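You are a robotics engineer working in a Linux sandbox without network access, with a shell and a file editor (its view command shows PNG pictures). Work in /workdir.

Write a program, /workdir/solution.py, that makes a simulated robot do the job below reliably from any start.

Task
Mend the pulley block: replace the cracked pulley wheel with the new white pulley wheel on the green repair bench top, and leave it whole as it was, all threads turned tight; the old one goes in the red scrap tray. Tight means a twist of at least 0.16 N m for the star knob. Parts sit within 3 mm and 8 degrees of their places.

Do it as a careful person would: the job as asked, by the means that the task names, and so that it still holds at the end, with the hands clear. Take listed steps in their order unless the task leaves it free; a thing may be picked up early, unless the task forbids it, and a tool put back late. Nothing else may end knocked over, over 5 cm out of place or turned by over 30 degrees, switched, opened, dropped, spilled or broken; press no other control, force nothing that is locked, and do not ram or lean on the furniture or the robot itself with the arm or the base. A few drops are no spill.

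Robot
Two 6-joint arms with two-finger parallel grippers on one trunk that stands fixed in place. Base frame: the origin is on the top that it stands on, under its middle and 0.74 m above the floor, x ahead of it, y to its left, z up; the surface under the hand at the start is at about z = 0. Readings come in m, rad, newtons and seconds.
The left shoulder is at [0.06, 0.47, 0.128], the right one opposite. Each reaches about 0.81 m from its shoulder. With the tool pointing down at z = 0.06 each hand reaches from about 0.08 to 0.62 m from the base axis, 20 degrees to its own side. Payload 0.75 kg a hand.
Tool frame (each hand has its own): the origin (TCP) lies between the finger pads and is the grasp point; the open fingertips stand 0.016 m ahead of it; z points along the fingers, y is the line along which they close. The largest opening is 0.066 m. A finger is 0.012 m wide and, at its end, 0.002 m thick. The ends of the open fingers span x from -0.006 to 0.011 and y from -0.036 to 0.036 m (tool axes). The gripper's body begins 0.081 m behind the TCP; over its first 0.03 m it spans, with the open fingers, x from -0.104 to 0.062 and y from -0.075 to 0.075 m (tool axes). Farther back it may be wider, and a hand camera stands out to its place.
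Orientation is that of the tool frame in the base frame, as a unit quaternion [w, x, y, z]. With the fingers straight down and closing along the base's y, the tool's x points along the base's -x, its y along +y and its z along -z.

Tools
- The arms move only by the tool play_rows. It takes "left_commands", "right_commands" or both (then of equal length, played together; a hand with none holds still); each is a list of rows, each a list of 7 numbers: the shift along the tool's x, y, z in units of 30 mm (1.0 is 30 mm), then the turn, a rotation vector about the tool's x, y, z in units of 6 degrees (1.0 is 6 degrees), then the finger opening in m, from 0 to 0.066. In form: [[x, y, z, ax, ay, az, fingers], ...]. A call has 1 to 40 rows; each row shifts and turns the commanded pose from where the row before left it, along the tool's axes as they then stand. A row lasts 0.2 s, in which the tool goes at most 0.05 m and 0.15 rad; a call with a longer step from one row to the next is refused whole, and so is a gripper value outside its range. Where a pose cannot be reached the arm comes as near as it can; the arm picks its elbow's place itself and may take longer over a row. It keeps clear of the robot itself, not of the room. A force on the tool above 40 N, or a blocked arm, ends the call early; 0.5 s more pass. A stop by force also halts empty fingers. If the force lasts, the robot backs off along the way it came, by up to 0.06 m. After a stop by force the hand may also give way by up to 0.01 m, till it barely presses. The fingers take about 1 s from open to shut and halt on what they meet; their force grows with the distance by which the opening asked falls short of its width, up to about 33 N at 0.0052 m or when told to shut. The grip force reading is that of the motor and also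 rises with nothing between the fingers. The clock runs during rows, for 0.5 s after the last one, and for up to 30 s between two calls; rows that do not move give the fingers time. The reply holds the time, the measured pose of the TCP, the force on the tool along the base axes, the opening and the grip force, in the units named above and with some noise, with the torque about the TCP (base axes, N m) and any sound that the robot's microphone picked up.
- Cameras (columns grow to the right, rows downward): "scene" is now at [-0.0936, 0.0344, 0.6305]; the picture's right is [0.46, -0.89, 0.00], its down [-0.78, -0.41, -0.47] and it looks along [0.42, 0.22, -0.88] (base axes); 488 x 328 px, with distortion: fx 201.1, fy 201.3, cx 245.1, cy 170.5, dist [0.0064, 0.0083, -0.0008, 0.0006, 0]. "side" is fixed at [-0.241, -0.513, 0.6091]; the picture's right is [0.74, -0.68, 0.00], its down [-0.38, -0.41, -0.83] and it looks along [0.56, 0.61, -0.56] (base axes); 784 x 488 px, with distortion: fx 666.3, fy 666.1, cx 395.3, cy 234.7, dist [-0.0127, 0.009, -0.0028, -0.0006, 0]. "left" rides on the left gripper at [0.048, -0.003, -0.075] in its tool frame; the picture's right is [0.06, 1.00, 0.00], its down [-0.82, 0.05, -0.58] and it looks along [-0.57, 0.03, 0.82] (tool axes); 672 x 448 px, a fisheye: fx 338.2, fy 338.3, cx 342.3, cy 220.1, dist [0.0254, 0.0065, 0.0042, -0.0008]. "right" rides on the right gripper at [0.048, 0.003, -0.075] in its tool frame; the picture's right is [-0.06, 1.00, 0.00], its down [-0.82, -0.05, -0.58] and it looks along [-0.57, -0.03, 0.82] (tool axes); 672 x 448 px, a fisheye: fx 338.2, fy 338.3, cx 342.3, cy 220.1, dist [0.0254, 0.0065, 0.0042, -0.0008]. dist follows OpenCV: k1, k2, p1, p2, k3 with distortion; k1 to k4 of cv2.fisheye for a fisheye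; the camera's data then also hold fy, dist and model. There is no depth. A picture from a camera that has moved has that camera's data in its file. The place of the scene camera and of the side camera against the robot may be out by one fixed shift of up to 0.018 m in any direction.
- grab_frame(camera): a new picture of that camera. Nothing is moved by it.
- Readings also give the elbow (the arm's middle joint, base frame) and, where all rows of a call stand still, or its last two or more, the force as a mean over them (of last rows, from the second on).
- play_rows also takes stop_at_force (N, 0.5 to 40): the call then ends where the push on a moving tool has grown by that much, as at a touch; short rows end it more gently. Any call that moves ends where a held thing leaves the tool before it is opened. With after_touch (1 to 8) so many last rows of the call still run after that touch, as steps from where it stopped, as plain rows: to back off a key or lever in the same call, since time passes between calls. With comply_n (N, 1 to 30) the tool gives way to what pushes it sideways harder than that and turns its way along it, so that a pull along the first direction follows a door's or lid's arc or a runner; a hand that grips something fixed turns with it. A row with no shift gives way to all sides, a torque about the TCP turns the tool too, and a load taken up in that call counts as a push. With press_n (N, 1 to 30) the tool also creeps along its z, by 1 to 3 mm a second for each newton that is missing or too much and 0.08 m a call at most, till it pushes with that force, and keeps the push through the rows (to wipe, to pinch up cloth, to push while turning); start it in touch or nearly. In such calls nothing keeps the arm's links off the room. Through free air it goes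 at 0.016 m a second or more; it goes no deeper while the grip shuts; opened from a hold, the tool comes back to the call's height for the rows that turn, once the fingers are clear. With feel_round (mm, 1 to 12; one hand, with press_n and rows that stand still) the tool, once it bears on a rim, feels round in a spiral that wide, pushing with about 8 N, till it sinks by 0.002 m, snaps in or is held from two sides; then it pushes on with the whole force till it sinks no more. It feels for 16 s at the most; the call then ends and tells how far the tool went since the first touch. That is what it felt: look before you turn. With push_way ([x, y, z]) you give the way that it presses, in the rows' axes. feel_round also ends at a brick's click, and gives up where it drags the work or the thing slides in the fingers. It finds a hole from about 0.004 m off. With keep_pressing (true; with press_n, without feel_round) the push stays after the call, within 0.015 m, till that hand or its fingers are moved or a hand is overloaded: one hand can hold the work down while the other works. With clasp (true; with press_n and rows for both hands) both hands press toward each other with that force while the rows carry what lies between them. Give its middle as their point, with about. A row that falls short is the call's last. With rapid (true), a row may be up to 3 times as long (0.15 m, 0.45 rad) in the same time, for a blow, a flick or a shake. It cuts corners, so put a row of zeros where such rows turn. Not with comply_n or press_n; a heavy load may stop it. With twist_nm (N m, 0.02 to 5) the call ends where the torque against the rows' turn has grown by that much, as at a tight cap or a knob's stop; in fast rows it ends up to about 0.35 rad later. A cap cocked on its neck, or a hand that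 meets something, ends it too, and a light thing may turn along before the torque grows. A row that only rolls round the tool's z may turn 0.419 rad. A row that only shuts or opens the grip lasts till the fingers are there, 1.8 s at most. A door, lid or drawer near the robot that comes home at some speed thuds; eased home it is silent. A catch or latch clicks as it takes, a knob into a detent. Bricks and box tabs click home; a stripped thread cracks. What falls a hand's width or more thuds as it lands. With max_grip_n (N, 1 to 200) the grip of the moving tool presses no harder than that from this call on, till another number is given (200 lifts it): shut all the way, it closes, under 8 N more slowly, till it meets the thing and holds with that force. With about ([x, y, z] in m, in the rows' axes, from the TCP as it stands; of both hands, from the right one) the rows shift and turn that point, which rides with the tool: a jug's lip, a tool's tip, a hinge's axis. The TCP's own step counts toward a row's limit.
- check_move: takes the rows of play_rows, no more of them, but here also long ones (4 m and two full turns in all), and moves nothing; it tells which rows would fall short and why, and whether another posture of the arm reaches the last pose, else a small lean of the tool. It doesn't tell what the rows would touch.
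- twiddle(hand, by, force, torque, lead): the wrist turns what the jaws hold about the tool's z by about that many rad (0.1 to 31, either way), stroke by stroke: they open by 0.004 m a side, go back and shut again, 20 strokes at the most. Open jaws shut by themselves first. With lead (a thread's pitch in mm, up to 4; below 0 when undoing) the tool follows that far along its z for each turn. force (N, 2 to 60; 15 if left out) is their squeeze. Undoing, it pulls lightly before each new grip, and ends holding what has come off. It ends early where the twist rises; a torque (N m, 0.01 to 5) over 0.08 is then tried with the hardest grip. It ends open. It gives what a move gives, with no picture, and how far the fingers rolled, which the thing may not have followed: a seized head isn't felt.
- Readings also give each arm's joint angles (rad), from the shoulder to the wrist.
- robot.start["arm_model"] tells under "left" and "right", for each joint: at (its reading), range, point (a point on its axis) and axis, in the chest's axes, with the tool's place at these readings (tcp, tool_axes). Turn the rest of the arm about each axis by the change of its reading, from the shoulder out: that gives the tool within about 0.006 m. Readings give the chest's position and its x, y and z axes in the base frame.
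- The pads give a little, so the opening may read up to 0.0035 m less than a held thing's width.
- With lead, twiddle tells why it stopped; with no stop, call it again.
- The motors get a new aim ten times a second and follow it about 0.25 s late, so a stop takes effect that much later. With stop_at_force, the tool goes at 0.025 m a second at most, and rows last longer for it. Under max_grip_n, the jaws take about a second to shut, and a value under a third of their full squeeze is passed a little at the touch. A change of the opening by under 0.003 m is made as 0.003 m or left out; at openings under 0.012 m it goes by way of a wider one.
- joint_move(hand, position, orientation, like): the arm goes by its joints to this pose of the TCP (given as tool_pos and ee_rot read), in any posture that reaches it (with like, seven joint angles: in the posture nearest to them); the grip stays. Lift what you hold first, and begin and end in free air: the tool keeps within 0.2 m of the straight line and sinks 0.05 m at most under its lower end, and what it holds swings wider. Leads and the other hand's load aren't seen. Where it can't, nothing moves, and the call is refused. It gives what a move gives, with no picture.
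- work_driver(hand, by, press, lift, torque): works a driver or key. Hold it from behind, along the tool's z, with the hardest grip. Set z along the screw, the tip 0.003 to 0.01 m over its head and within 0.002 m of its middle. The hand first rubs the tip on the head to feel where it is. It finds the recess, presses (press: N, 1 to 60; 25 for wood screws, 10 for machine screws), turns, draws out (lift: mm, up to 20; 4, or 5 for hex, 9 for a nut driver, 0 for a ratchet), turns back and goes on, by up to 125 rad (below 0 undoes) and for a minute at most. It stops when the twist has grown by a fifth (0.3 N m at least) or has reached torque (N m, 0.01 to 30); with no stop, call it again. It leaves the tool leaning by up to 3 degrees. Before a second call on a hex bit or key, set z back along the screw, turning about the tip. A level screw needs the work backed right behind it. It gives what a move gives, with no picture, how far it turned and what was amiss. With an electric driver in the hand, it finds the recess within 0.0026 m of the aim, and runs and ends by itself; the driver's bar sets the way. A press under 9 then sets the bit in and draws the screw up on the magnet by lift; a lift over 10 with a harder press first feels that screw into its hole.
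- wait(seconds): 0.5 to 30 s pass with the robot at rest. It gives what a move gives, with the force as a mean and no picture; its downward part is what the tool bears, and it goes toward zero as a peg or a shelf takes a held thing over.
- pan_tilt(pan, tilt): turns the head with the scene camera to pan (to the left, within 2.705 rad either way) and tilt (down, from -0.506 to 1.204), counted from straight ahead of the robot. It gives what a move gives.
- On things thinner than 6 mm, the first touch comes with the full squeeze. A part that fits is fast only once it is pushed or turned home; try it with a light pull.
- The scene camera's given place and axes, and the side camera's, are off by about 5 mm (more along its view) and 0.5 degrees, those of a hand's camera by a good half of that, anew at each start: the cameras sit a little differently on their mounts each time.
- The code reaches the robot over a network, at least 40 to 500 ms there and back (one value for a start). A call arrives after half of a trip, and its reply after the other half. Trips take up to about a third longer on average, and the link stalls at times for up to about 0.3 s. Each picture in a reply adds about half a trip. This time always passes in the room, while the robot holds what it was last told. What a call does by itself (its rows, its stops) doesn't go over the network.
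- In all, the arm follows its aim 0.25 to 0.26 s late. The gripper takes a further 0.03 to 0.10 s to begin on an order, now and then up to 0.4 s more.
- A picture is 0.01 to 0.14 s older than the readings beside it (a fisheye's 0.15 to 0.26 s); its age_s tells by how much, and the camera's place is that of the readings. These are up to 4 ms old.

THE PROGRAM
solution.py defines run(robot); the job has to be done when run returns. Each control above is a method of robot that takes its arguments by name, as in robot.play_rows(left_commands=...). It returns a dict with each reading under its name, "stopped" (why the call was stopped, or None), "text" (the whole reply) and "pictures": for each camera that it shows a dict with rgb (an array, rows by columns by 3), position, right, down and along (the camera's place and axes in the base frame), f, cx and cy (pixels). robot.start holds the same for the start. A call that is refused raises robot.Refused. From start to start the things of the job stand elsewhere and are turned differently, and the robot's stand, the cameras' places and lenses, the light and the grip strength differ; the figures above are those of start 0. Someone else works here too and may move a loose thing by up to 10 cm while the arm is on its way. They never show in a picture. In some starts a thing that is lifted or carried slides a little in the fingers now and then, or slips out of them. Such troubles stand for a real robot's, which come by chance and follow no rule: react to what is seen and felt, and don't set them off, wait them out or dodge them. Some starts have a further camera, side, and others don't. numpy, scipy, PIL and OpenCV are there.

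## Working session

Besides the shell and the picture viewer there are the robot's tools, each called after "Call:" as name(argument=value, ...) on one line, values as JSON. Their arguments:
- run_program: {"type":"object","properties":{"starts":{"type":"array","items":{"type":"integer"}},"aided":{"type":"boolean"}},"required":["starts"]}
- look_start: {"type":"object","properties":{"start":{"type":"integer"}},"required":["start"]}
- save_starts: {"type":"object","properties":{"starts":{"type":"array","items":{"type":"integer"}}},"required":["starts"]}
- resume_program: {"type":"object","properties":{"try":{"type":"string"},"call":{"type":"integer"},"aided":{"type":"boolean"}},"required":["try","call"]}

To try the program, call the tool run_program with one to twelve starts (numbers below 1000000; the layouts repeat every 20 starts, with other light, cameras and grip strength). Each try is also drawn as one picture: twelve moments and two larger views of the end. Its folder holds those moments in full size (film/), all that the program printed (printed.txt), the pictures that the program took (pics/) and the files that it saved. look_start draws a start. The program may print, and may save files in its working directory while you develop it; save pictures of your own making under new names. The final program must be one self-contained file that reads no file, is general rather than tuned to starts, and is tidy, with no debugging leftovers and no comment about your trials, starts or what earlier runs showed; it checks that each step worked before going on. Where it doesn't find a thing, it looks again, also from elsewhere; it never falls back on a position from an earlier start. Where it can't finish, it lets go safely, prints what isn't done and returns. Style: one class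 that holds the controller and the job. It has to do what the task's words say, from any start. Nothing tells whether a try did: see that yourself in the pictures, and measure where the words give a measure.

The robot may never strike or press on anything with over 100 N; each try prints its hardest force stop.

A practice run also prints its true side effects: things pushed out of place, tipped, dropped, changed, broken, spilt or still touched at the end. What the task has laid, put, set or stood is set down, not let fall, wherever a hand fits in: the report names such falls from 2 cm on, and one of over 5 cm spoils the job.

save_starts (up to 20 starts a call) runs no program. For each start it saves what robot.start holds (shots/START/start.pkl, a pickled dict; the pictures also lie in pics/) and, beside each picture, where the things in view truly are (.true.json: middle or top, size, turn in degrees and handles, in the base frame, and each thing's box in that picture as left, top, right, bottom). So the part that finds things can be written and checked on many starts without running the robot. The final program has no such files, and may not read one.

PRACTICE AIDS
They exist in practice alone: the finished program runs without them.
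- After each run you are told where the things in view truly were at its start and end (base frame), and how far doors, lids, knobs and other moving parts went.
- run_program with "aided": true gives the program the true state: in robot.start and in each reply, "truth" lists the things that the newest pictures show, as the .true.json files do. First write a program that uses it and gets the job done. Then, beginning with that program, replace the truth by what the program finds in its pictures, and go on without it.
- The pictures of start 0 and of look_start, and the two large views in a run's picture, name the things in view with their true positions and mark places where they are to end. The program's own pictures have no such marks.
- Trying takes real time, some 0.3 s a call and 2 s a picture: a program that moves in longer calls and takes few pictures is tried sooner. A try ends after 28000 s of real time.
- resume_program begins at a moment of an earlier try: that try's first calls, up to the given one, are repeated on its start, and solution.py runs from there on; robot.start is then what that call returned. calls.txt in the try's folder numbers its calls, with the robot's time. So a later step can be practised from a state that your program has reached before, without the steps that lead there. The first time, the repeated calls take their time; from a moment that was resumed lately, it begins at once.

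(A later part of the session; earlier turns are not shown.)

```bash
cd /workdir && wc -l job.py && sed -n 1,420p job.py
```

```text
1471 job.py
"""Mends the pulley block: takes it apart, swaps the cracked wheel and builds it up again.

Lengths are in metres and angles in radians. The world frame is the block's own: its origin lies on the bench
under the block's middle, y runs along the block and z points up. Poses are 4x4 matrices.
"""
from types import SimpleNamespace

import cv2
import numpy as np
from numpy.linalg import inv, norm, solve
from scipy.ndimage import distance_transform_edt, gaussian_filter1d, maximum_filter1d
from scipy.spatial.transform import Rotation

JOINTS = [0, 1, 3, 4, 5, 6]
OPEN = 0.066
TIP = 0.016
PAD_X = 0.004
AXLE_Y = 0.0431
AXLE_TOP = 0.082
TRAY_FLOOR = 0.004
LOBE = np.pi / 3
STROKE = 5 * LOBE
# The knobs' thread: advance for each radian, and the turn from catching to seating.
LEAD = 0.0015 / (2 * np.pi)
THREAD = 6.05 * 2 * np.pi
TIGHT = 0.3
NUDGES = 0.0015 * np.array([(0, 0), (0, 1), (0, -1), (1, 0), (-1, 0)])
# Each material's colour, and how far it strays in yellowness, greenness and log brightness.
COLOURS = dict(
    bench=((95, 126, 110), (0.09, 0.075, 0.35)), lime=((145, 160, 24), (0.35, 0.2, 0.3)),
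    cradle=((62, 62, 70), (0.12, 0.08, 0.15)), black=((52, 52, 56), (0.12, 0.08, 0.15)),
    white=((220, 220, 218), (0.1, 0.08, 0.09)), brown=((135, 100, 45), (0.2, 0.15, 0.2)),
    brass=((150, 105, 35), (0.3, 0.2, 0.3)), steel=((170, 170, 175), (0.12, 0.07, 0.2)),
    red=((185, 50, 50), (0.25, 0.35, 0.3)))
MATERIALS = list(COLOURS)


def pose(shift=(0, 0, 0), turn=(0, 0, 0)):
    T = np.eye(4)
    T[:3, :3] = cv2.Rodrigues(np.array(turn, float))[0]
    T[:3, 3] = shift
    return T


def twist(T):
    return np.r_[T[:3, 3], Rotation.from_matrix(T[:3, :3]).as_rotvec()]


def apply(T, points):
    return points @ T[:3, :3].T + T[:3, 3]


def downward(place, yaw):
    """Pose of a tool that points straight down."""
    return pose(place, (0, 0, yaw)) @ np.diag([-1.0, 1, -1, 1])


def raised(T, height):
    return pose((0, 0, height)) @ T


def heading(T):
    """Yaw of a part, or of a tool that points down."""
    return np.arctan2(-T[0, 1], T[1, 1])


def gap(A, B):
    """Shift and turn, along the world's axes, that take pose B to pose A."""
    return np.r_[A[:3, 3] - B[:3, 3], Rotation.from_matrix(A[:3, :3] @ B[:3, :3].T).as_rotvec()]


def jacobian(f, x, step=1e-6):
    r = f(x)
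    return r, np.array([(f(x + e) - r) / step for e in np.eye(len(x)) * step]).T


def camera_pose(pic):
    T = pose(pic['position'])
    T[:3, :3] = Rotation.from_matrix(np.array([pic['right'], pic['down'], pic['along']]).T).as_matrix()
    return T


def project(pic, P):
    """Pixels of points given in the camera's frame."""
    d = pic['dist']
    if pic['model'] == 'fisheye':
        r = np.hypot(P[..., 0], P[..., 1]) + 1e-12
        t = np.arctan2(r, P[..., 2])
        t2 = t * t
        s = t * (1 + t2 * (d[0] + t2 * (d[1] + t2 * (d[2] + t2 * d[3])))) / r
        x, y = P[..., 0] * s, P[..., 1] * s
    else:
        a, b = P[..., 0] / P[..., 2], P[..., 1] / P[..., 2]
        r2 = a * a + b * b
        s = 1 + r2 * (d[0] + r2 * (d[1] + r2 * d[4]))
        x = a * s + 2 * d[2] * a * b + d[3] * (r2 + 2 * a * a)
        y = b * s + d[2] * (r2 + 2 * b * b) + 2 * d[3] * a * b
    return np.stack([pic['f'] * x + pic['cx'], pic['fy'] * y + pic['cy']], -1)


def rays(pic, pixels):
    """Unit rays, in the camera's frame, through these pixels."""
    K = np.array([[pic['f'], 0, pic['cx']], [0, pic['fy'], pic['cy']], [0, 0, 1]])
    undo = cv2.fisheye.undistortPoints if pic['model'] == 'fisheye' else cv2.undistortPoints
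    xy = undo(np.asarray(pixels, float).reshape(-1, 1, 2), K, np.array(pic['dist'], float)).reshape(-1, 2)
    D = np.c_[xy, np.ones(len(xy))]
    return D / norm(D, axis=1)[:, None]


def sample(image, pixels):
    grid = pixels.reshape(len(pixels), -1, 2).astype(np.float32)
    values = cv2.remap(image, grid, None, cv2.INTER_LINEAR, borderMode=cv2.BORDER_REPLICATE)
    return values.reshape(*pixels.shape[:-1], -1)


def tint(rgb):
    """Colour as yellowness, greenness and log brightness."""
    rgb = np.asarray(rgb, np.float32)
    level = rgb.mean(-1) + 20
    return np.stack([(rgb[..., 1] - rgb[..., 2]) / level, (rgb[..., 1] - rgb[..., 0]) / level,
                     0.35 * np.log(level)], -1)


TINTS = tint([colour for colour, _ in COLOURS.values()])


def looks_like(pic, material):
    """The pixels that have this material's colour."""
    return (((pic['tint'] - TINTS[MATERIALS.index(material)]) / COLOURS[material][1]) ** 2).sum(-1) < 4.5


def balanced(pic):
    """The picture with its colour cast and exposure evened out on the bench's green."""
    rgb = pic['rgb'].astype(np.float32)
    green = (abs(tint(cv2.blur(rgb, (3, 3)))[..., :2] - [0.12, 0.27]) < [0.2, 0.14]).all(-1)
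    if green.mean() > 0.03:
        rgb *= COLOURS['bench'][0] / np.median(rgb[green], 0)
    smooth = cv2.GaussianBlur(np.sqrt(rgb), (0, 0), 1.3)
    slopes = np.dstack([cv2.Sobel(smooth, -1, 1, 0, scale=1 / 8), cv2.Sobel(smooth, -1, 0, 1, scale=1 / 8)])
    return dict(pic, rgb=rgb, tint=tint(cv2.GaussianBlur(rgb, (0, 0), 0.7)), slopes=slopes)


def solid(kind, a, b, z0, z1, material, at=(0, 0, 0), edges=True, hole=0.0):
    """A box of half sides a and b, a cylinder of radius a, or a star whose six lobes stand out from radius a
    by b; from height z0 to z1."""
    return SimpleNamespace(kind=kind, a=a, b=b, z0=z0, z1=z1, material=MATERIALS.index(material), T=pose(at),
                           edges=edges, hole=hole)


def placed(T, solids):
    return [SimpleNamespace(**{**vars(s), 'T': T @ s.T}) for s in solids]


def rings(material, *circles, at=(0, 0, 0)):
    """Round edges, each given by its radius and height."""
    return [solid('cyl', radius, 0, z, z, material, at) for radius, z in circles]


def grown(s, margin):
    return SimpleNamespace(**{**vars(s), 'a': s.a + margin, 'b': s.b + margin * (s.kind == 'box')})


def wheel_shape(material):
    return rings(material, (0.0295, 0.0013), (0.0294, 0.0165), (0.0111, 0.0177), (0.0086, 0.0177)) + [
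        solid('cyl', 0.029, 0, 0.0013, 0.0023, material, edges=False), solid('cyl', 0.023, 0, 0.002, 0.016, material, edges=False),
        solid('cyl', 0.0292, 0, 0.0155, 0.0164, material, edges=False, hole=0.0125)]


def collar_shape(material, radius):
    return rings(material, (radius, 0.0003), (radius - 0.0004, 0.008), (0.0061, 0.008)) + [
        solid('cyl', radius - 0.0004, 0, 0, 0.0079, material, edges=False, hole=0.0061)]


SHAPES = dict(
    knob=[*rings('black', (0.0105, 0)), solid('cyl', 0.0105, 0, 0, 0.016, 'black'),
          solid('star', 0.0198, 0.0013, 0.0193, 0.0193, 'black'), solid('star', 0.0171, 0.0013, 0.027, 0.027, 'black'),
          solid('star', 0.0167, 0.0013, 0.0193, 0.0268, 'black', edges=False),
          solid('star', 0.0195, 0.0013, 0.019, 0.0192, 'black', edges=False)],
    cover=[solid('cyl', 0.0061, 0, 0.008, 0.008, 'lime', (x, 0, 0)) for x in (-AXLE_Y, AXLE_Y)]
    + [solid('box', 0.09, 0.016, 0.0002, 0.008, 'lime')],
    washer=collar_shape('steel', 0.013), spacer=collar_shape('brass', 0.01),
    wheel=wheel_shape('white'), cracked=wheel_shape('brown'),
    tray=[solid('box', 0.0625, 0.0625, 0.032, 0.032, 'red'), solid('box', 0.06, 0.06, 0, TRAY_FLOOR, 'red', edges=False)]
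    + [solid('box', a, b, 0, 0.0318, 'red', (x, y, 0), False) for k in (-0.061, 0.061)
       for a, b, x, y in ((0.0015, 0.0625, k, 0), (0.0625, 0.0015, 0, k))],
    plate=[solid('box', 0.0179, 0.0899, 0.018, 0.0196, 'lime')])
CRADLE = [solid('box', 0.0302, 0.1022, 0, 0.0116, 'cradle'), solid('box', 0.0265, 0.0985, 0.0116, 0.018, 'cradle')]
for _end in (-1, 1):
    CRADLE += [solid('box', 0.0112, 0.0093, 0, 0.0047, 'cradle', (0, 0.115 * _end, 0)),
               solid('cyl', 0.0045, 0, 0.0047, 0.006, 'white', (0, 0.115 * _end, 0), False)]
    SHAPES['plate'] += [solid('cyl', 0.004, 0, 0.02, 0.054, 'steel', (0, 0.081 * _end, 0), False),
                        solid('cyl', 0.01, 0, 0.02, 0.028, 'brass', (0, AXLE_Y * _end, 0), False),
                        solid('cyl', 0.0049, 0, 0.028, 0.081, 'steel', (0, AXLE_Y * _end, 0)),
                        *rings('steel', (0.00425, AXLE_TOP), at=(0, AXLE_Y * _end, 0))]
FACES = {kind: solids[-1] for kind, solids in SHAPES.items()}
FACES['knob'] = solid('star', 0.019, 0.0013, 0, 0.026, 'black')
FACES['tray'] = solid('box', 0.0625, 0.0625, 0, 0.026, 'red')
YAW_SEARCH = dict(knob=(LOBE / 2, 0.075), cover=(0.06, 0.012), tray=(0.06, 0.02))


def grip_on(opening, width, height=0.018, offset=PAD_X, symmetry=np.pi / 12):
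    """How a part is taken: across its own y, the TCP this high over its foot and this far off its axis."""
    return SimpleNamespace(opening=opening, width=width, symmetry=symmetry,
                           tool=downward((0, 0, height), 0) @ pose((-offset, 0, 0)))


GRIPS = dict(knob=grip_on(0.05, 0.0347, 0.024, 0, np.pi / 3), washer=grip_on(0.042, 0.0252),
             cover=grip_on(0.048, 0.0312, symmetry=np.pi), spacer=grip_on(0.036, 0.0192),
             wheel=grip_on(OPEN, 0.0562), cracked=grip_on(OPEN, 0.0562))


def cast(solids, origin, D):
    """Distance to, and index of, the first solid on each ray; index -1 is the bench."""
    with np.errstate(all='ignore'):
        best = np.where(D[:, 2] < 0, -origin[2] / D[:, 2], 9.0)
        who = np.full(len(D), -1)
        for i, s in enumerate(solids):
            o, d = (origin - s.T[:3, 3]) @ s.T[:3, :3], D @ s.T[:3, :3]
            slabs = [(2, s.z0, s.z1)] + ([(0, -s.a, s.a), (1, -s.b, s.b)] if s.kind == 'box' else [])
            near, far = -np.inf, np.inf
            for k, low, high in slabs:
                t0, t1 = (low - o[k]) / d[:, k], (high - o[k]) / d[:, k]
                near, far = np.maximum(near, np.minimum(t0, t1)), np.minimum(far, np.maximum(t0, t1))
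            if s.kind == 'star':
                levels = (np.linspace(s.z0, s.z1, 4)[:, None] - o[2]) / d[:, 2]
                near = np.where(covers(s, o + levels[..., None] * d), levels, np.inf).min(0)
                far = near + 1e-4
            elif s.kind == 'cyl':
                A, B = d[:, 0] ** 2 + d[:, 1] ** 2, d[:, :2] @ o[:2]
                root = np.sqrt(B * B - A * (o[:2] @ o[:2] - s.a ** 2))
                near, far = np.maximum(near, (-B - root) / A), np.minimum(far, (-B + root) / A)
            hit = (near < far) & (near > 0) & (near < best)
            best = np.where(hit, near, best)
            who[hit] = i
    return best, who


def shadow(pic, camera, solids):
    """The pixels that these solids cover."""
    rows, columns = pic['rgb'].shape[:2]
    grid = np.mgrid[1.5:rows:4, 1.5:columns:4][::-1]
    who = cast(solids, camera[:3, 3], rays(pic, grid.reshape(2, -1).T) @ camera[:3, :3].T)[1]
    return np.kron(who.reshape(grid.shape[1:]) >= 0, np.ones((4, 4), bool))[:rows, :columns]


def outline(s, eye, step=0.0015):
    """Points on a solid's edges as seen from the eye, and the edges' directions there: a box's twelve edges
    but the short ones, the rim of a flat round solid, or the two sides of a tall one."""
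    if s.kind != 'box' and s.z0 == s.z1:
        angle = np.linspace(0, 2 * np.pi, max(30, int(6.28 * s.a / step)), endpoint=False)
        rim, ahead = ((s.a + s.b * np.cos(6 * t))[:, None] * np.c_[np.cos(t), np.sin(t), 0 * t] + [0, 0, s.z1]
                      for t in (angle, angle + 1e-4))
        return apply(s.T, rim), (ahead - rim) / norm(ahead - rim, axis=1)[:, None] @ s.T[:3, :3].T
    if s.kind == 'box':
        corners = np.array([(-1, -1), (1, -1), (1, 1), (-1, 1)]) * [s.a, s.b]
        lines = [((*corners[k - 1], z), (*corners[k], z)) for k in range(4) for z in {s.z0, s.z1}]
    else:
        o = (eye - s.T[:3, 3]) @ s.T[:3, :3]
        sides = np.arctan2(o[1], o[0]) + np.array([-1, 1]) * np.arccos(min(s.a / np.hypot(*o[:2]), 1))
        corners, lines = s.a * np.c_[np.cos(sides), np.sin(sides)], []
    lines += [((*c, s.z0), (*c, s.z1)) for c in corners if s.z1 - s.z0 > 0.005]
    points, tangents = [], []
    for start, end in np.array(lines):
        length = norm(end - start)
        along = np.linspace(0.002, length - 0.002, max(2, int(length / (1.3 * step))))[:, None]
        points.append(start + along * (end - start) / length)
        tangents.append(np.tile((end - start) / length, (len(along), 1)))
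    return apply(s.T, np.vstack(points)), np.vstack(tangents) @ s.T[:3, :3].T


def normals(pic, camera, points, tangents):
    """Pixels of edge points, and the edges' normals in the picture."""
    into = inv(camera)
    pixels = project(pic, apply(into, points))
    along = project(pic, apply(into, points + 1e-4 * tangents)) - pixels
    return pixels, along[:, ::-1] * [1, -1] / (norm(along, axis=1)[:, None] + 1e-12)


def profiles(pic, pixels, normal, offsets):
    """The picture's colours across edge points."""
    across = pixels[:, None, None] + offsets[None, :, None, None] * normal[:, None, None]
    along = np.array([-1.5, 0, 1.5])[None, None, :, None] * (normal[:, ::-1] * [1, -1])[:, None, None]
    return sample(pic['rgb'].astype(np.float32), across + along).mean(2)


def refine_edge(colours, offsets, index):
    """Offset of the steepest colour step near each index, and whether there is one."""
    row = np.arange(len(index))
    step = colours[row, index + 5] - colours[row, index - 5]
    slope = gaussian_filter1d(np.einsum('nsk,nk->ns', colours, step), 1.5, axis=1, order=1)
    peak = np.where(abs(np.arange(len(offsets)) - index[:, None]) <= 4, slope, -1e9).argmax(1)
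    a, b, c = slope[row, peak - 1], slope[row, peak], slope[row, peak + 1]
    return offsets[peak] + 0.25 * (a - c) / np.minimum(a - 2 * b + c, -1e-6), (b >= a) & (b >= c)


def match_edges(pic, camera, solids, wanted, reach, hidden):
    """Finds in the picture the visible edges of the solids with the wanted indices."""
    eye = camera[:3, 3]
    found = [(*outline(solids[i], eye), i) for i in wanted if solids[i].edges]
    points, tangents = np.vstack([f[0] for f in found]), np.vstack([f[1] for f in found])
    owner = np.concatenate([np.full(len(f[0]), f[2]) for f in found])
    pixels, normal = normals(pic, camera, points, tangents)
    keep = inside(pixels, hidden)
    if keep.sum() < 8:
        return None
    points, owner, pixels, normal = points[keep], owner[keep], pixels[keep], normal[keep]
    beside = pixels + np.array([-2.5, -0.3, 0.3, 2.5])[:, None, None] * normal
    depth, who = (v.reshape(4, -1) for v in cast(solids, eye, rays(pic, beside) @ camera[:3, :3].T))
    material = np.array([s.material for s in solids] + [0])[who]
    distance = norm(points - eye, axis=1)
    keep = ((who[1:3] == owner) & (abs(depth[1:3] - distance) < 0.003)).any(0) & (depth[1:3].min(0) > distance - 0.003)
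    keep &= (material[0] == material[1]) & (material[1] != material[2]) & (material[2] == material[3])
    if keep.sum() < 8:
        return None
    points, pixels, normal = points[keep], pixels[keep], normal[keep]
    before, after = TINTS[material[1, keep]][:, None], TINTS[material[2, keep]][:, None]
    offsets = np.arange(-reach - 4, reach + 4.01, 0.5)
    colours = profiles(pic, pixels, normal, offsets)
    tints, step = tint(colours), after - before
    rise = 7 * gaussian_filter1d((tints * step).sum(2) / (step * step).sum(2), 2.0, axis=1, order=1)
    odd = sum(norm((np.roll(tints, k, 1) - t) * [1, 1, 0.5], axis=2) for k, t in ((6, before), (-6, after)))
    score = np.minimum(rise, 0.8) * np.exp(-0.5 * (offsets / (reach + 1)) ** 2 - (odd / 0.9) ** 2) + 1e-3 * rise
    score[:, :8] = score[:, -8:] = -1
    offset, good = refine_edge(colours, offsets, score.argmax(1))
    good &= score.max(1) > 0.12
    return SimpleNamespace(points=points[good], normal=normal[good], tried=len(points),
                           pixels=(pixels + offset[:, None] * normal)[good])


def misfit(pic, camera, points, edges):
    return ((project(pic, apply(inv(camera), points)) - edges.pixels) * edges.normal).sum(1)


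def robust_step(residuals, x, prior, scale):
    """Gauss-Newton steps on edge residuals; gives the parameters, their information and the residuals."""
    for _ in range(4):
        r, J = jacobian(residuals, x)
        weight = 1.3 / (1 + (r / scale) ** 2)
        information = J.T @ (J * weight[:, None])
        x = x - solve(information + prior, J.T @ (weight * r) + prior @ x)
    return x, information, residuals(x)


def inside(pixels, hidden):
    """Which pixels lie in the picture and are not hidden."""
    size = np.array(hidden.shape[::-1])
    column, row = np.moveaxis(pixels.clip(0, size - 1).astype(int), -1, 0)
    return ((pixels > 4) & (pixels < size - 5)).all(-1) & ~hidden[row, column]


def rims(own, others, eye):
    """The points on the edges of these solids that the eye can see, and the edges' directions there."""
    points, tangents = map(np.vstack, zip(*(outline(s, eye) for s in own if s.edges)))
    distance = norm(points - eye, axis=1)
    seen = cast(own + others, eye, (points - eye) / distance[:, None])[0] > distance - 0.0008
    return points[seen], tangents[seen]


def edge_scores(view, solids, T, poses):
    """How much of their outline the solids show in the picture at each of these poses near T."""
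    points, tangents = rims(solids, placed(inv(T), view.solids), apply(inv(T), view.camera[:3, 3]))
    if len(points) < 10:
        return np.zeros(len(poses))
    step = 1 + len(points) // 120
    into = inv(view.camera) @ poses
    pixels, ahead = (project(view.pic, np.einsum('gjk,nk->gnj', into[:, :3, :3], p[::step]) + into[:, None, :3, 3])
                     for p in (points, points + 1e-4 * tangents))
    along = (ahead - pixels) / (norm(ahead - pixels, axis=-1, keepdims=True) + 1e-12)
    slopes = np.stack([sample(view.pic['slopes'][..., k:k + 3], pixels) for k in (0, 3)], -1)
    across, lengthwise = (norm(np.einsum('gnck,gnk->gnc', slopes, d), axis=-1) for d in (along[..., ::-1] * [1, -1], along))
    strength = np.tanh(((across - 1.5 * lengthwise) / 0.6).clip(0))
    return np.where(inside(pixels, view.hidden), strength, 0.2).mean(1)


def match_rims(view, own, reach):
    """Finds, for each visible edge point of these solids, the strongest colour step near it."""
    points, tangents = rims(own, view.solids, view.camera[:3, 3])
    pixels, normal = normals(view.pic, view.camera, points, tangents)
    keep = inside(pixels, view.hidden)
    if keep.sum() < 10:
        return None
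    points, pixels, normal = points[keep], pixels[keep], normal[keep]
    offsets = np.arange(-reach - 4, reach + 4.01, 0.5)
    colours = profiles(view.pic, pixels, normal, offsets)
    slope = 2 * norm(gaussian_filter1d(np.sqrt(colours), 1.5, axis=1, order=1), axis=2)
    score = (slope * np.exp(-0.5 * (offsets / reach) ** 2))[:, 8:-8]
    offset, good = refine_edge(colours, offsets, score.argmax(1) + 8)
    good &= score.max(1) > 0.3
    return SimpleNamespace(points=points[good], normal=normal[good], tried=len(points),
                           pixels=(pixels + offset[:, None] * normal)[good])


def poses_about(T, spans, steps):
    """T, and a lattice of poses shifted and turned along its own axes."""
    lattice = np.stack(np.meshgrid(*(np.arange(-round(span / step), round(span / step) + 1) * step
                                     for span, step in zip(spans, steps))), -1).reshape(-1, 6)
    moves = np.tile(np.eye(4), (len(lattice) + 1, 1, 1))
    moves[1:, :3, 3], moves[1:, :3, :3] = lattice[:, :3], Rotation.from_rotvec(lattice[:, 3:]).as_matrix()
    return T @ moves


def fit_rims(view, solids, T, spread):
    """The pose near T at which the solids' edges lie on the picture's, and the share of them that do."""
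    x, prior = np.zeros(6), np.diag(np.maximum(spread, 1e-6) ** -2.0)
    for reach in (2.5, 2, 1.5):
        now = T @ pose(x[:3], x[3:])
        edges = match_rims(view, placed(now, solids), reach)
        if edges is None or len(edges.points) < 12:
            return T, 0.0
        points = apply(inv(now), edges.points)
        x, _, r = robust_step(lambda v: misfit(view.pic, view.camera, apply(T @ pose(v[:3], v[3:]), points), edges),
                              x, prior, 0.3 * reach)
    return T @ pose(x[:3], x[3:]), (abs(r) < 0.9).sum() / max(30, edges.tried)


def best_pose(view, solids, T, spans, steps, spread):
    """Tries a lattice of poses about T, and fits the best of them to the picture."""
    poses = poses_about(T, spans, steps)
    scores = np.concatenate([edge_scores(view, solids, T, chunk) for chunk in np.array_split(poses, 1 + len(poses) // 2000)])
    return fit_rims(view, solids, poses[scores.argmax()], np.array(spread))
```

```bash
cd /workdir && sed -n 420,820p job.py
```

```text
    return fit_rims(view, solids, poses[scores.argmax()], np.array(spread))


def from_above(pic, camera, image, points):
    """The image's values at these points of the world; 0 outside the picture."""
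    seen = apply(inv(camera), points)
    pixels = np.where(seen[..., 2:] > 0.3 * norm(seen, axis=-1, keepdims=True), project(pic, seen), -9)
    return cv2.remap(image.astype(np.float32), pixels.astype(np.float32), None, cv2.INTER_LINEAR)


def square_grid(centre, half, cell):
    n = int(half / cell)
    x, y = np.mgrid[-n:n + 1, -n:n + 1] * cell
    return np.stack([x, y, 0 * x], -1) + centre


def covers(s, points, margin=0.0):
    """Which of these points, in its part's frame, lie over the solid."""
    x, y = points[..., 0], points[..., 1]
    if s.kind == 'box':
        return (abs(x) < s.a + margin) & (abs(y) < s.b + margin)
    lobes = s.b * np.cos(6 * np.arctan2(y, x)) if s.kind == 'star' else 0
    return (np.hypot(x, y) < s.a + lobes + margin) & (np.hypot(x, y) >= s.hole - margin)


def sightings(pic, camera, hidden, face, centre, half, floor=0.0, count=3):
    """Scores (2 at best) and poses of the likeliest places for a level face of this shape and colour."""
    cell = 0.0025 if face.a > 0.05 else 0.0012
    own, bench = looks_like(pic, MATERIALS[face.material]), looks_like(pic, 'bench')
    grid = square_grid((*centre[:2], floor + face.z1), half + face.a + 0.02, cell)
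    within = from_above(pic, camera, (2.0 * own - 1) * ~hidden, grid)
    around = from_above(pic, camera, (0.3 + 0.7 * bench - 1.3 * own) * ~hidden, grid)
    band = 0.004 + 0.25 * face.a
    patch = square_grid((0, 0, 0), np.hypot(face.a, face.b) + band, cell)
    yaws = np.radians(np.arange(0, 180 if face.a > face.b else 90, 5)) if face.kind == 'box' else [0.0]
    scores = []
    for yaw in yaws:
        turned = patch @ pose(turn=(0, 0, yaw))[:3, :3]
        body, rim = covers(face, turned), covers(face, turned, band) & ~covers(face, turned, 0.001)
        scores.append(sum(cv2.filter2D(image, -1, (kernel / kernel.sum()).astype(np.float32), borderType=0)
                          for image, kernel in ((within, body), (around, rim))))
    best, turn, found = np.max(scores, 0), np.argmax(scores, 0), []
    for _ in range(count):
        peak = np.unravel_index(best.argmax(), best.shape)
        found.append((float(best[peak]), pose((*grid[peak][:2], floor), (0, 0, yaws[turn[peak]]))))
        best[norm(grid - grid[peak], axis=-1) < face.a] = -2
    return found


def tops(solids):
    """Points on the upper faces of solids."""
    points = []
    for s in (s for s in solids if s.z1 > s.z0):
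        x, y = np.meshgrid(*(np.linspace(-r, r, 3 + int(r / 0.003)) for r in ((s.a, s.b) if s.kind == 'box' else (s.a + s.b,) * 2)))
        top = np.stack([x, y, 0 * x + s.z1], -1).reshape(-1, 3)
        points.append(apply(s.T, top[covers(s, top, 0.001)]))
    return np.vstack(points)


def hand_clearance(T, opening, points):
    """Least sideways distance of the hand from those points that reach higher than its fingertips."""
    x, y, z = apply(inv(T), points).T
    up = TIP + 0.006 - z
    fingers = opening / 2 + np.interp(up, [0.005, 0.03, 0.055], [0.002, 0.015, 0.042])
    boxes = ((0, -0.001 - 0.36 * up.clip(0, 0.1), 0.01 + 0.18 * up.clip(0, 0.1), fingers),
             (0.076, 0.02, 0.075, 0.025), (0.094, -0.104, 0.062, 0.075))
    return min(np.hypot(np.maximum(back - x, x - front).clip(0), (abs(y) - side).clip(0))[up > foot].min(initial=1)
               for foot, back, front, side in boxes)


def part_clearance(T, kind, points):
    """Least sideways distance of a part from those points that reach higher than its foot."""
    x, y, z = apply(inv(T), points).T
    face = FACES[kind]
    if face.kind == 'box':
        return np.hypot((abs(x) - face.a).clip(0), (abs(y) - face.b).clip(0))[z > -0.006].min(initial=1)
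    return np.hypot(x, y)[z > -0.006].min(initial=1) - face.a - face.b


def finger_edges(width):
    """Points on the fingers' outline near the tips, and its directions, in the tool's frame."""
    points, tangents = [], []
    for s in (-1, 1):
        near, far = np.array([0.00948, s * width / 2, TIP]), np.array([-0.00086, s * width / 2, TIP])
        for start, way, sign, steps in ((near, (0.1728, 0.5245 * s, -1), s, np.linspace(0.003, 0.025, 12)),
                                        (near, far - near, -s, np.linspace(0.2, 0.8, 8)),
                                        (far, (-0.361, 0.0998 * s, -1), -s, np.linspace(0.003, 0.03, 12))):
            points.append(start + steps[:, None] * way)
            tangents.append(np.tile(sign * np.array(way) / norm(way), (len(steps), 1)))
    return np.vstack(points), np.vstack(tangents)


class PulleyMender:
    # Calibration of an arm: joint offsets, camera mount, and the base's shift and turn against the block.
    SPREAD = np.array([0.03] * 6 + [0.003, 0.003, 0.005] + [0.004] * 3 + [0.03, 0.03, 0.004, 0.003, 0.003, 0.08])

    def __init__(self, robot):
        self.robot = robot
        self.arms = {name: self.make_arm(name) for name in ('left', 'right')}
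        self.parts = {}
        self.clutter = np.zeros((0, 3))
        self.brownness = {-1: 0.0, 1: 0.0}
        self.plate_seen_by = None
        self.note(robot.start)

    # ---- arms ----

    def make_arm(self, name):
        start = self.robot.start
        model, chest = start['arm_model'][name], np.array(start['chest position'])
        home = pose(model['tcp'] + chest)
        home[:3, :3] = Rotation.from_matrix(np.array(model['tool_axes']).T).as_matrix()
        axes = np.array(model['axis'])[JOINTS]
        tool = self.read_pose(start, name)
        return SimpleNamespace(
            name=name, side=1 if name == 'left' else -1, roll_sign=np.sign(axes[5] @ home[:3, 2]),
            at=np.array(model['at'])[JOINTS], home=home,
            limits=np.array(model['range'])[JOINTS], axes=axes / norm(axes, axis=1)[:, None],
            pivots=np.array(model['point'])[JOINTS] + chest, command=tool, opening=OPEN, held=None,
            mount=inv(tool) @ camera_pose(start['pictures'][name]), base=np.eye(4), calibration=np.zeros(18),
            drift=np.zeros(3), views=[], finger_views=[], lead=np.array([[-3.8, -22, -7, -3, -4, -4], [1.5, 4, 8, 5, 2, 1]]) * 1e-3)

    @staticmethod
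    def read_pose(reply, name):
        T = pose(reply[name + '_tool_pos'])
        T[:3, :3] = Rotation.from_quat(np.roll(reply[name + '_ee_rot'], -1)).as_matrix()
        return T

    def note(self, reply):
        """Takes in a reply's readings; the finely read tool position sharpens the coarsely read joints."""
        self.reply = reply
        for arm in self.arms.values():
            q = np.array(reply[arm.name + '_joint angles'])[JOINTS]
            T, J = self.forward(arm, q)
            weighted = J.T * np.array([1e8] * 3 + [2e6] * 3)
            arm.q = q + solve(weighted @ J + 1e7 * np.eye(6), weighted @ gap(self.read_pose(reply, arm.name), T))
            arm.width = reply[arm.name + '_width']
        return reply

    @staticmethod
    def forward(arm, q):
        """Tool pose and Jacobian in the base frame, as the motors read them."""
        T, axes, pivots = np.eye(4), [], []
        for axis, pivot, angle in zip(arm.axes, arm.pivots, q - arm.at):
            axes.append(T[:3, :3] @ axis)
            pivots.append(apply(T, pivot))
            turn = pose(turn=axis * angle)
            turn[:3, 3] = pivot - turn[:3, :3] @ pivot
            T = T @ turn
        T = T @ arm.home
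        return T, np.vstack([np.cross(axes, T[:3, 3] - pivots).T, np.transpose(axes)])

    def inverse(self, arm, T, q):
        """Joint readings for a tool pose in the base frame, or None if it is out of reach."""
        for _ in range(30):
            now, J = self.forward(arm, q)
            error = gap(T, now)
            if norm(error) < 1e-6:
                return q
            step = solve(J.T @ J + 1e-7 * np.eye(6), J.T @ error)
            q = np.clip(q + step * min(1, 0.4 / abs(step).max()), *arm.limits.T)
        return None

    @staticmethod
    def base(arm, calibration=None):
        c = arm.calibration if calibration is None else calibration
        return pose(c[12:15], c[15:18]) @ arm.base

    def tool(self, arm, q=None, calibration=None):
        """True pose of the tool in the world."""
        c = arm.calibration if calibration is None else calibration
        return self.base(arm, c) @ self.forward(arm, (arm.q if q is None else q) + c[:6])[0]

    @staticmethod
    def mount(arm, calibration=None):
        c = arm.calibration if calibration is None else calibration
        return arm.mount @ pose(c[6:9], c[9:12])

    def joints_for(self, arm, T, near=None):
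        offsets = arm.calibration[:6]
        q = self.inverse(arm, inv(self.base(arm)) @ T, (arm.q if near is None else near) + offsets)
        return None if q is None else q - offsets

    def play(self, arm, commands, still=2, **options):
        """Takes the commanded pose through these base-frame poses, one row each; tells whether it got there."""
        commands = [arm.command, *commands]
        commands += commands[-1:] * still
        for first in range(0, len(commands) - 1, 40):
            path = commands[first:first + 41]
            steps = [twist(inv(A) @ B) for A, B in zip(path, path[1:])]
            rows = [[*(step[:3] / 0.03), *(np.degrees(step[3:]) / 6), arm.opening] for step in steps]
            stopped = self.note(self.robot.play_rows(**{arm.name + '_commands': rows}, **options))['stopped']
            arm.command = self.read_pose(self.reply, arm.name) if stopped else path[-1]
            if arm.held and arm.width < GRIPS[arm.held.kind].width - 0.005:
                raise RuntimeError(f'the {self.lose(arm).label} slipped out of the fingers')
            if stopped and 'twist_nm' in options:
                return False
            if stopped:
                raise RuntimeError(f'the {arm.name} arm was {stopped}')
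        return True

    def force(self, arm):
        """How hard the tool is pushed up."""
        return self.reply[arm.name + '_force'][2]

    def move(self, arm, *goals, step=0.025, learn=True, still=2, **options):
        """Moves the true tool pose along straight lines, each joint's command leading it by its friction."""
        start, before, commands = self.tool(arm), arm.q, []
        aim = self.inverse(arm, arm.command, arm.q)
        aim = arm.q if aim is None else aim
        q, anchor, way = arm.q, arm.q, np.zeros(6)
        for goal in goals:
            change = gap(goal, start)
            count = int(np.ceil(max(norm(change[:3]) / step, norm(change[3:]) / 0.11, 1e-6)))
            for share in np.arange(1, count + 1) / count:
                T = pose(turn=share * change[3:]) @ start
                T[:3, 3] = start[:3, 3] + share * change[:3]
                q = self.joints_for(arm, T, q)
                if q is None:
                    raise RuntimeError(f'a place is out of reach of the {arm.name} arm')
                moving = abs(q - anchor) > np.array([0.4, 1.5, 0.7, 1.5, 1.0, 1.5]) * 1e-3
                way = np.where(moving, np.sign(q - anchor), way)
                anchor = np.where(moving, q, anchor)
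                aim = np.where(moving, q + np.where(way > 0, arm.lead[1], arm.lead[0]), aim)
                commands.append(self.forward(arm, aim)[0])
            start = goal
        self.play(arm, commands, still, **options)
        if learn:
            for j in np.flatnonzero(way):
                k = int(way[j] > 0)
                arm.lead[k, j] += 0.7 * np.clip(anchor[j] - arm.q[j], -0.006, 0.006)
            arm.lead[1] = np.maximum(arm.lead[1], arm.lead[0] + 0.001)
        return gap(goals[-1], self.tool(arm))

    def settle(self, arm, goal, within=0.0004, tries=5):
        """Repeats a move until the tool stands at the goal."""
        for _ in range(tries):
            error = gap(goal, self.tool(arm))
            if norm(error[:2]) < within and abs(error[2]) < 3 * within and norm(error[3:]) < 20 * within:
                break
            self.move(arm, goal, still=1)
        return gap(goal, self.tool(arm))

    def grip(self, arm, opening, **options):
        arm.opening = opening
        self.play(arm, [], still=2, **options)
        return arm.width

    # ---- seeing ----

    def snap(self, arm):
        return balanced(self.robot.grab_frame(camera=arm.name)['pictures'][arm.name])

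    def look(self, arm, part):
        """A new picture from a hand, with its camera's pose, what the fingers hide, and the solids around a part."""
        pic, camera = self.snap(arm), self.camera(arm)
        hidden = self.finger_mask(arm, pic)
        if arm.held and arm.held is not part:
            hidden |= shadow(pic, camera, placed(self.where(arm.held), [grown(s, 0.002) for s in SHAPES[arm.held.kind]]))
        return SimpleNamespace(pic=pic, camera=camera, hidden=hidden, solids=self.solids([part]))

    def camera(self, arm):
        return self.tool(arm) @ self.mount(arm)

    def finger_mask(self, arm, pic):
        """The pixels that the fingers cover."""
        mask = np.zeros(pic['rgb'].shape[:2], np.uint8)
        for s in (-1, 1):
            rim = [(0.0181, 0.09, -0.034), (0.0138, 0.0131, -0.009), (0.0095, 0, TIP), (-0.0009, 0, TIP),
                   (-0.0189, 0.005, -0.034), (-0.04, 0.008, -0.08), (-0.04, 0.09, -0.08)]
            rim = np.array(rim) * [1, s, 1] + [0, s * arm.width / 2, 0]
            rim = np.vstack([np.linspace(a, b, 8) for a, b in zip(rim, np.roll(rim, -1, 0))])
            cv2.fillPoly(mask, [project(pic, apply(inv(self.mount(arm)), rim)).astype(np.int32)], 1)
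        return cv2.dilate(mask, np.ones((9, 9))) > 0

    def see_fingers(self, arm, pic):
        """Measures how the camera sits on the hand from the outline of the empty fingers."""
        points, tangents = finger_edges(arm.width)
        x, prior = arm.calibration[6:12], np.diag(self.SPREAD[6:12] ** -2)
        for reach in (25, 15, 10, 6, 4):
            pixels, normal = normals(pic, arm.mount @ pose(x[:3], x[3:]), points, tangents)
            offsets = np.arange(-reach - 4, reach + 4.01, 0.5)
            colours = profiles(pic, pixels, normal, offsets)
            rise = gaussian_filter1d(np.log(colours.mean(2) + 10), 2, axis=1, order=1) * np.exp(-(offsets / reach) ** 2)
            offset, good = refine_edge(colours, offsets, rise[:, 8:-8].argmax(1) + 8)
            edges = SimpleNamespace(pixels=(pixels + offset[:, None] * normal)[good], normal=normal[good])
            x, information, r = robust_step(
                lambda v: misfit(pic, arm.mount @ pose(v[:3], v[3:]), points[good], edges), x, prior, reach / 6)
        if (abs(r) < 0.6).sum() > 0.7 * len(points):
            arm.finger_views.append((x, information))
            self.calibrate(arm)

    def solids(self, without=()):
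        """The model of everything known, in the world."""
        return CRADLE + [s for part in self.parts.values() if not part.lost and not any(part is p for p in without)
                         for s in placed(self.where(part), SHAPES[part.kind])]

    def where(self, part):
        for arm in self.arms.values():
            if arm.held is part:
                return self.tool(arm) @ part.in_hand
        return part.T

    @staticmethod
    def coarse_turn(pic, camera, solids, hidden, span):
        """Turns the camera so that the model's colours fall best on the picture's."""
        rows, columns = hidden.shape
        grid = np.mgrid[2:columns:7, 2:rows:7]
        D = rays(pic, grid.reshape(2, -1).T)
        who = cast(solids, camera[:3, 3], D @ camera[:3, :3].T)[1]
        near = cv2.dilate((who >= 0).reshape(grid.shape[1:]).astype(np.uint8), np.ones((5, 5))).ravel() > 0
        material, D = np.array([s.material for s in solids] + [0])[who][near], D[near]
        tints = cv2.GaussianBlur(tint(pic['rgb']), (0, 0), 1.5)
        alike = np.exp(-0.5 * (((tints[:, :, None] - TINTS) / [0.25, 0.18, 0.25]) ** 2).sum(-1))
        alike[hidden] = 0.35
        alike = np.pad(alike, ((1, 1), (1, 1), (0, 0)), constant_values=0.35)
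        best = np.zeros(3)
        for step, n in ((0.04, span), (0.0133, 2)):
            turns = best + np.mgrid[-n:n + 1, -n:n + 1, -min(n, 4):min(n, 4) + 1].reshape(3, -1).T * step
            p = np.rint(project(pic, np.einsum('nj,gjk->gnk', D, Rotation.from_rotvec(turns).as_matrix()))).astype(int) + 1
            best = turns[alike[p[..., 1].clip(0, rows + 1), p[..., 0].clip(0, columns + 1), material].mean(1).argmax()]
        return camera @ pose(turn=best)

    def see_block(self, arm, pic):
        """Locates the hand's camera against the block and adds that view to the arm's calibration."""
        camera, hidden = self.camera(arm), self.finger_mask(arm, pic)
        solids = self.solids(without=[part for part in self.parts.values() if not part.seated])
        wanted = [i for i, s in enumerate(solids) if MATERIALS[s.material] in ('lime', 'cradle')]
        rough = len(arm.views) < 3
        if rough:
            camera = self.coarse_turn(pic, camera, solids, hidden, 4 if arm.views else 7)
        prior = np.diag(np.repeat([0.02, 0.1] if rough else [0.003, 0.015], 3) ** -2)
        x = np.zeros(6)
        for reach in (12, 8, 5, 3, 3) if rough else (6, 3, 3):
            edges = match_edges(pic, camera @ pose(x[:3], x[3:]), solids, wanted, reach, hidden)
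            if edges is None or len(edges.points) < 40:
                return False
            x, information, r = robust_step(
                lambda v: misfit(pic, camera @ pose(v[:3], v[3:]), edges.points, edges), x, prior, 0.2 * reach)
        if (abs(r) < 1).sum() < 0.6 * edges.tried:
            return False
        covariance = inv(information + 1e-2 * prior) + np.diag(np.repeat([0.0003, 0.002], 3) ** 2)
        arm.views.append((arm.q, camera @ pose(x[:3], x[3:]), np.linalg.cholesky(inv(covariance)).T))
        self.calibrate(arm)
        return True

    def calibrate(self, arm):
        def residuals(c):
            mount = self.mount(arm, c)
            return np.concatenate([root @ twist(inv(seen) @ self.tool(arm, q, c) @ mount)
                                   for q, seen, root in arm.views] + [c / self.SPREAD])

        for _ in range(2):
            r, J = jacobian(residuals, arm.calibration)
            information, slope = J.T @ J, J.T @ r
            for x, finger_information in arm.finger_views[-3:]:
                information[6:12, 6:12] += finger_information
                slope[6:12] += finger_information @ (arm.calibration[6:12] - x)
            arm.calibration = arm.calibration - solve(information, slope)

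    def see_wheels(self, arm, pic):
        """Notes how brown the block's two wheels are; the cracked one is not white."""
        camera, hidden = self.camera(arm), self.finger_mask(arm, pic)
        for end in (-1, 1):
            points = rims(rings('white', (0.025, 0.045), at=(0, end * AXLE_Y, 0)), self.solids(), camera[:3, 3])[0]
            pixels = project(pic, apply(inv(camera), points))
            column, row = pixels[inside(pixels, hidden)].astype(int).T
            self.brownness[end] += looks_like(pic, 'brown')[row, column].sum()

    def see_plate(self, arm):
        """Measures where the axle under the hand stands, as the block has some play in its cradle."""
        plate = self.parts['plate']
        view, axle = self.look(arm, plate), pose((0, np.sign(self.tool(arm)[1, 3]) * AXLE_Y, 0))
        solids = placed(inv(axle), SHAPES['plate'])
        poses = poses_about(axle, [0.002, 0.002, 0, 0, 0, 0], [0.0004] * 6)
        scores = edge_scores(view, [s for s in solids if norm(s.T[:2, 3]) < 0.01], axle, poses)
        T, share = fit_rims(view, solids, poses[scores.argmax()], np.array([0.001, 0.001, 0, 0, 0, 0.005]))
        plate.T = T @ inv(axle) if share > 0.4 else pose()
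        self.plate_seen_by = arm
        return view

    def see_held(self, arm):
        """Measures how the held part sits between the fingers."""
        part = arm.held
        view, solids, T = self.look(arm, part), SHAPES[part.kind], self.where(part)
        spread = [0.003, 0.0004, 0.002, 0, 0.005, 0.03 * (part.kind in YAW_SEARCH)]
        found, share = best_pose(view, solids, T, [0.012, 0, 0.008, 0, 0, 0], [0.0005] * 6, spread)
        if share < 0.8:
            spread[4] = 0.05
            tilted, more = best_pose(view, solids, T, [0.012, 0, 0.009, 0, 0.42, 0], [0.0007] * 3 + [0.06] * 3, spread)
            if more > share + 0.1 and (part.kind != 'knob' or abs(twist(inv(T) @ tilted)[4]) > 0.08):
                found, share = tilted, more
        if share > 0.45:
            part.in_hand = inv(self.tool(arm)) @ found
        return view

    def fit_part(self, view, part, T, reach=0.004):
        """The upright pose near T that fits a part best, and the share of its edges that show there."""
        (span, step), view.solids = YAW_SEARCH.get(part.kind, (0, 1)), self.solids([part])
        return best_pose(view, SHAPES[part.kind], T, [reach, reach, 0, 0, 0, span], [0.0008] * 5 + [step],
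                         [0.002, 0.002, 0.0005, 0, 0, span])
```

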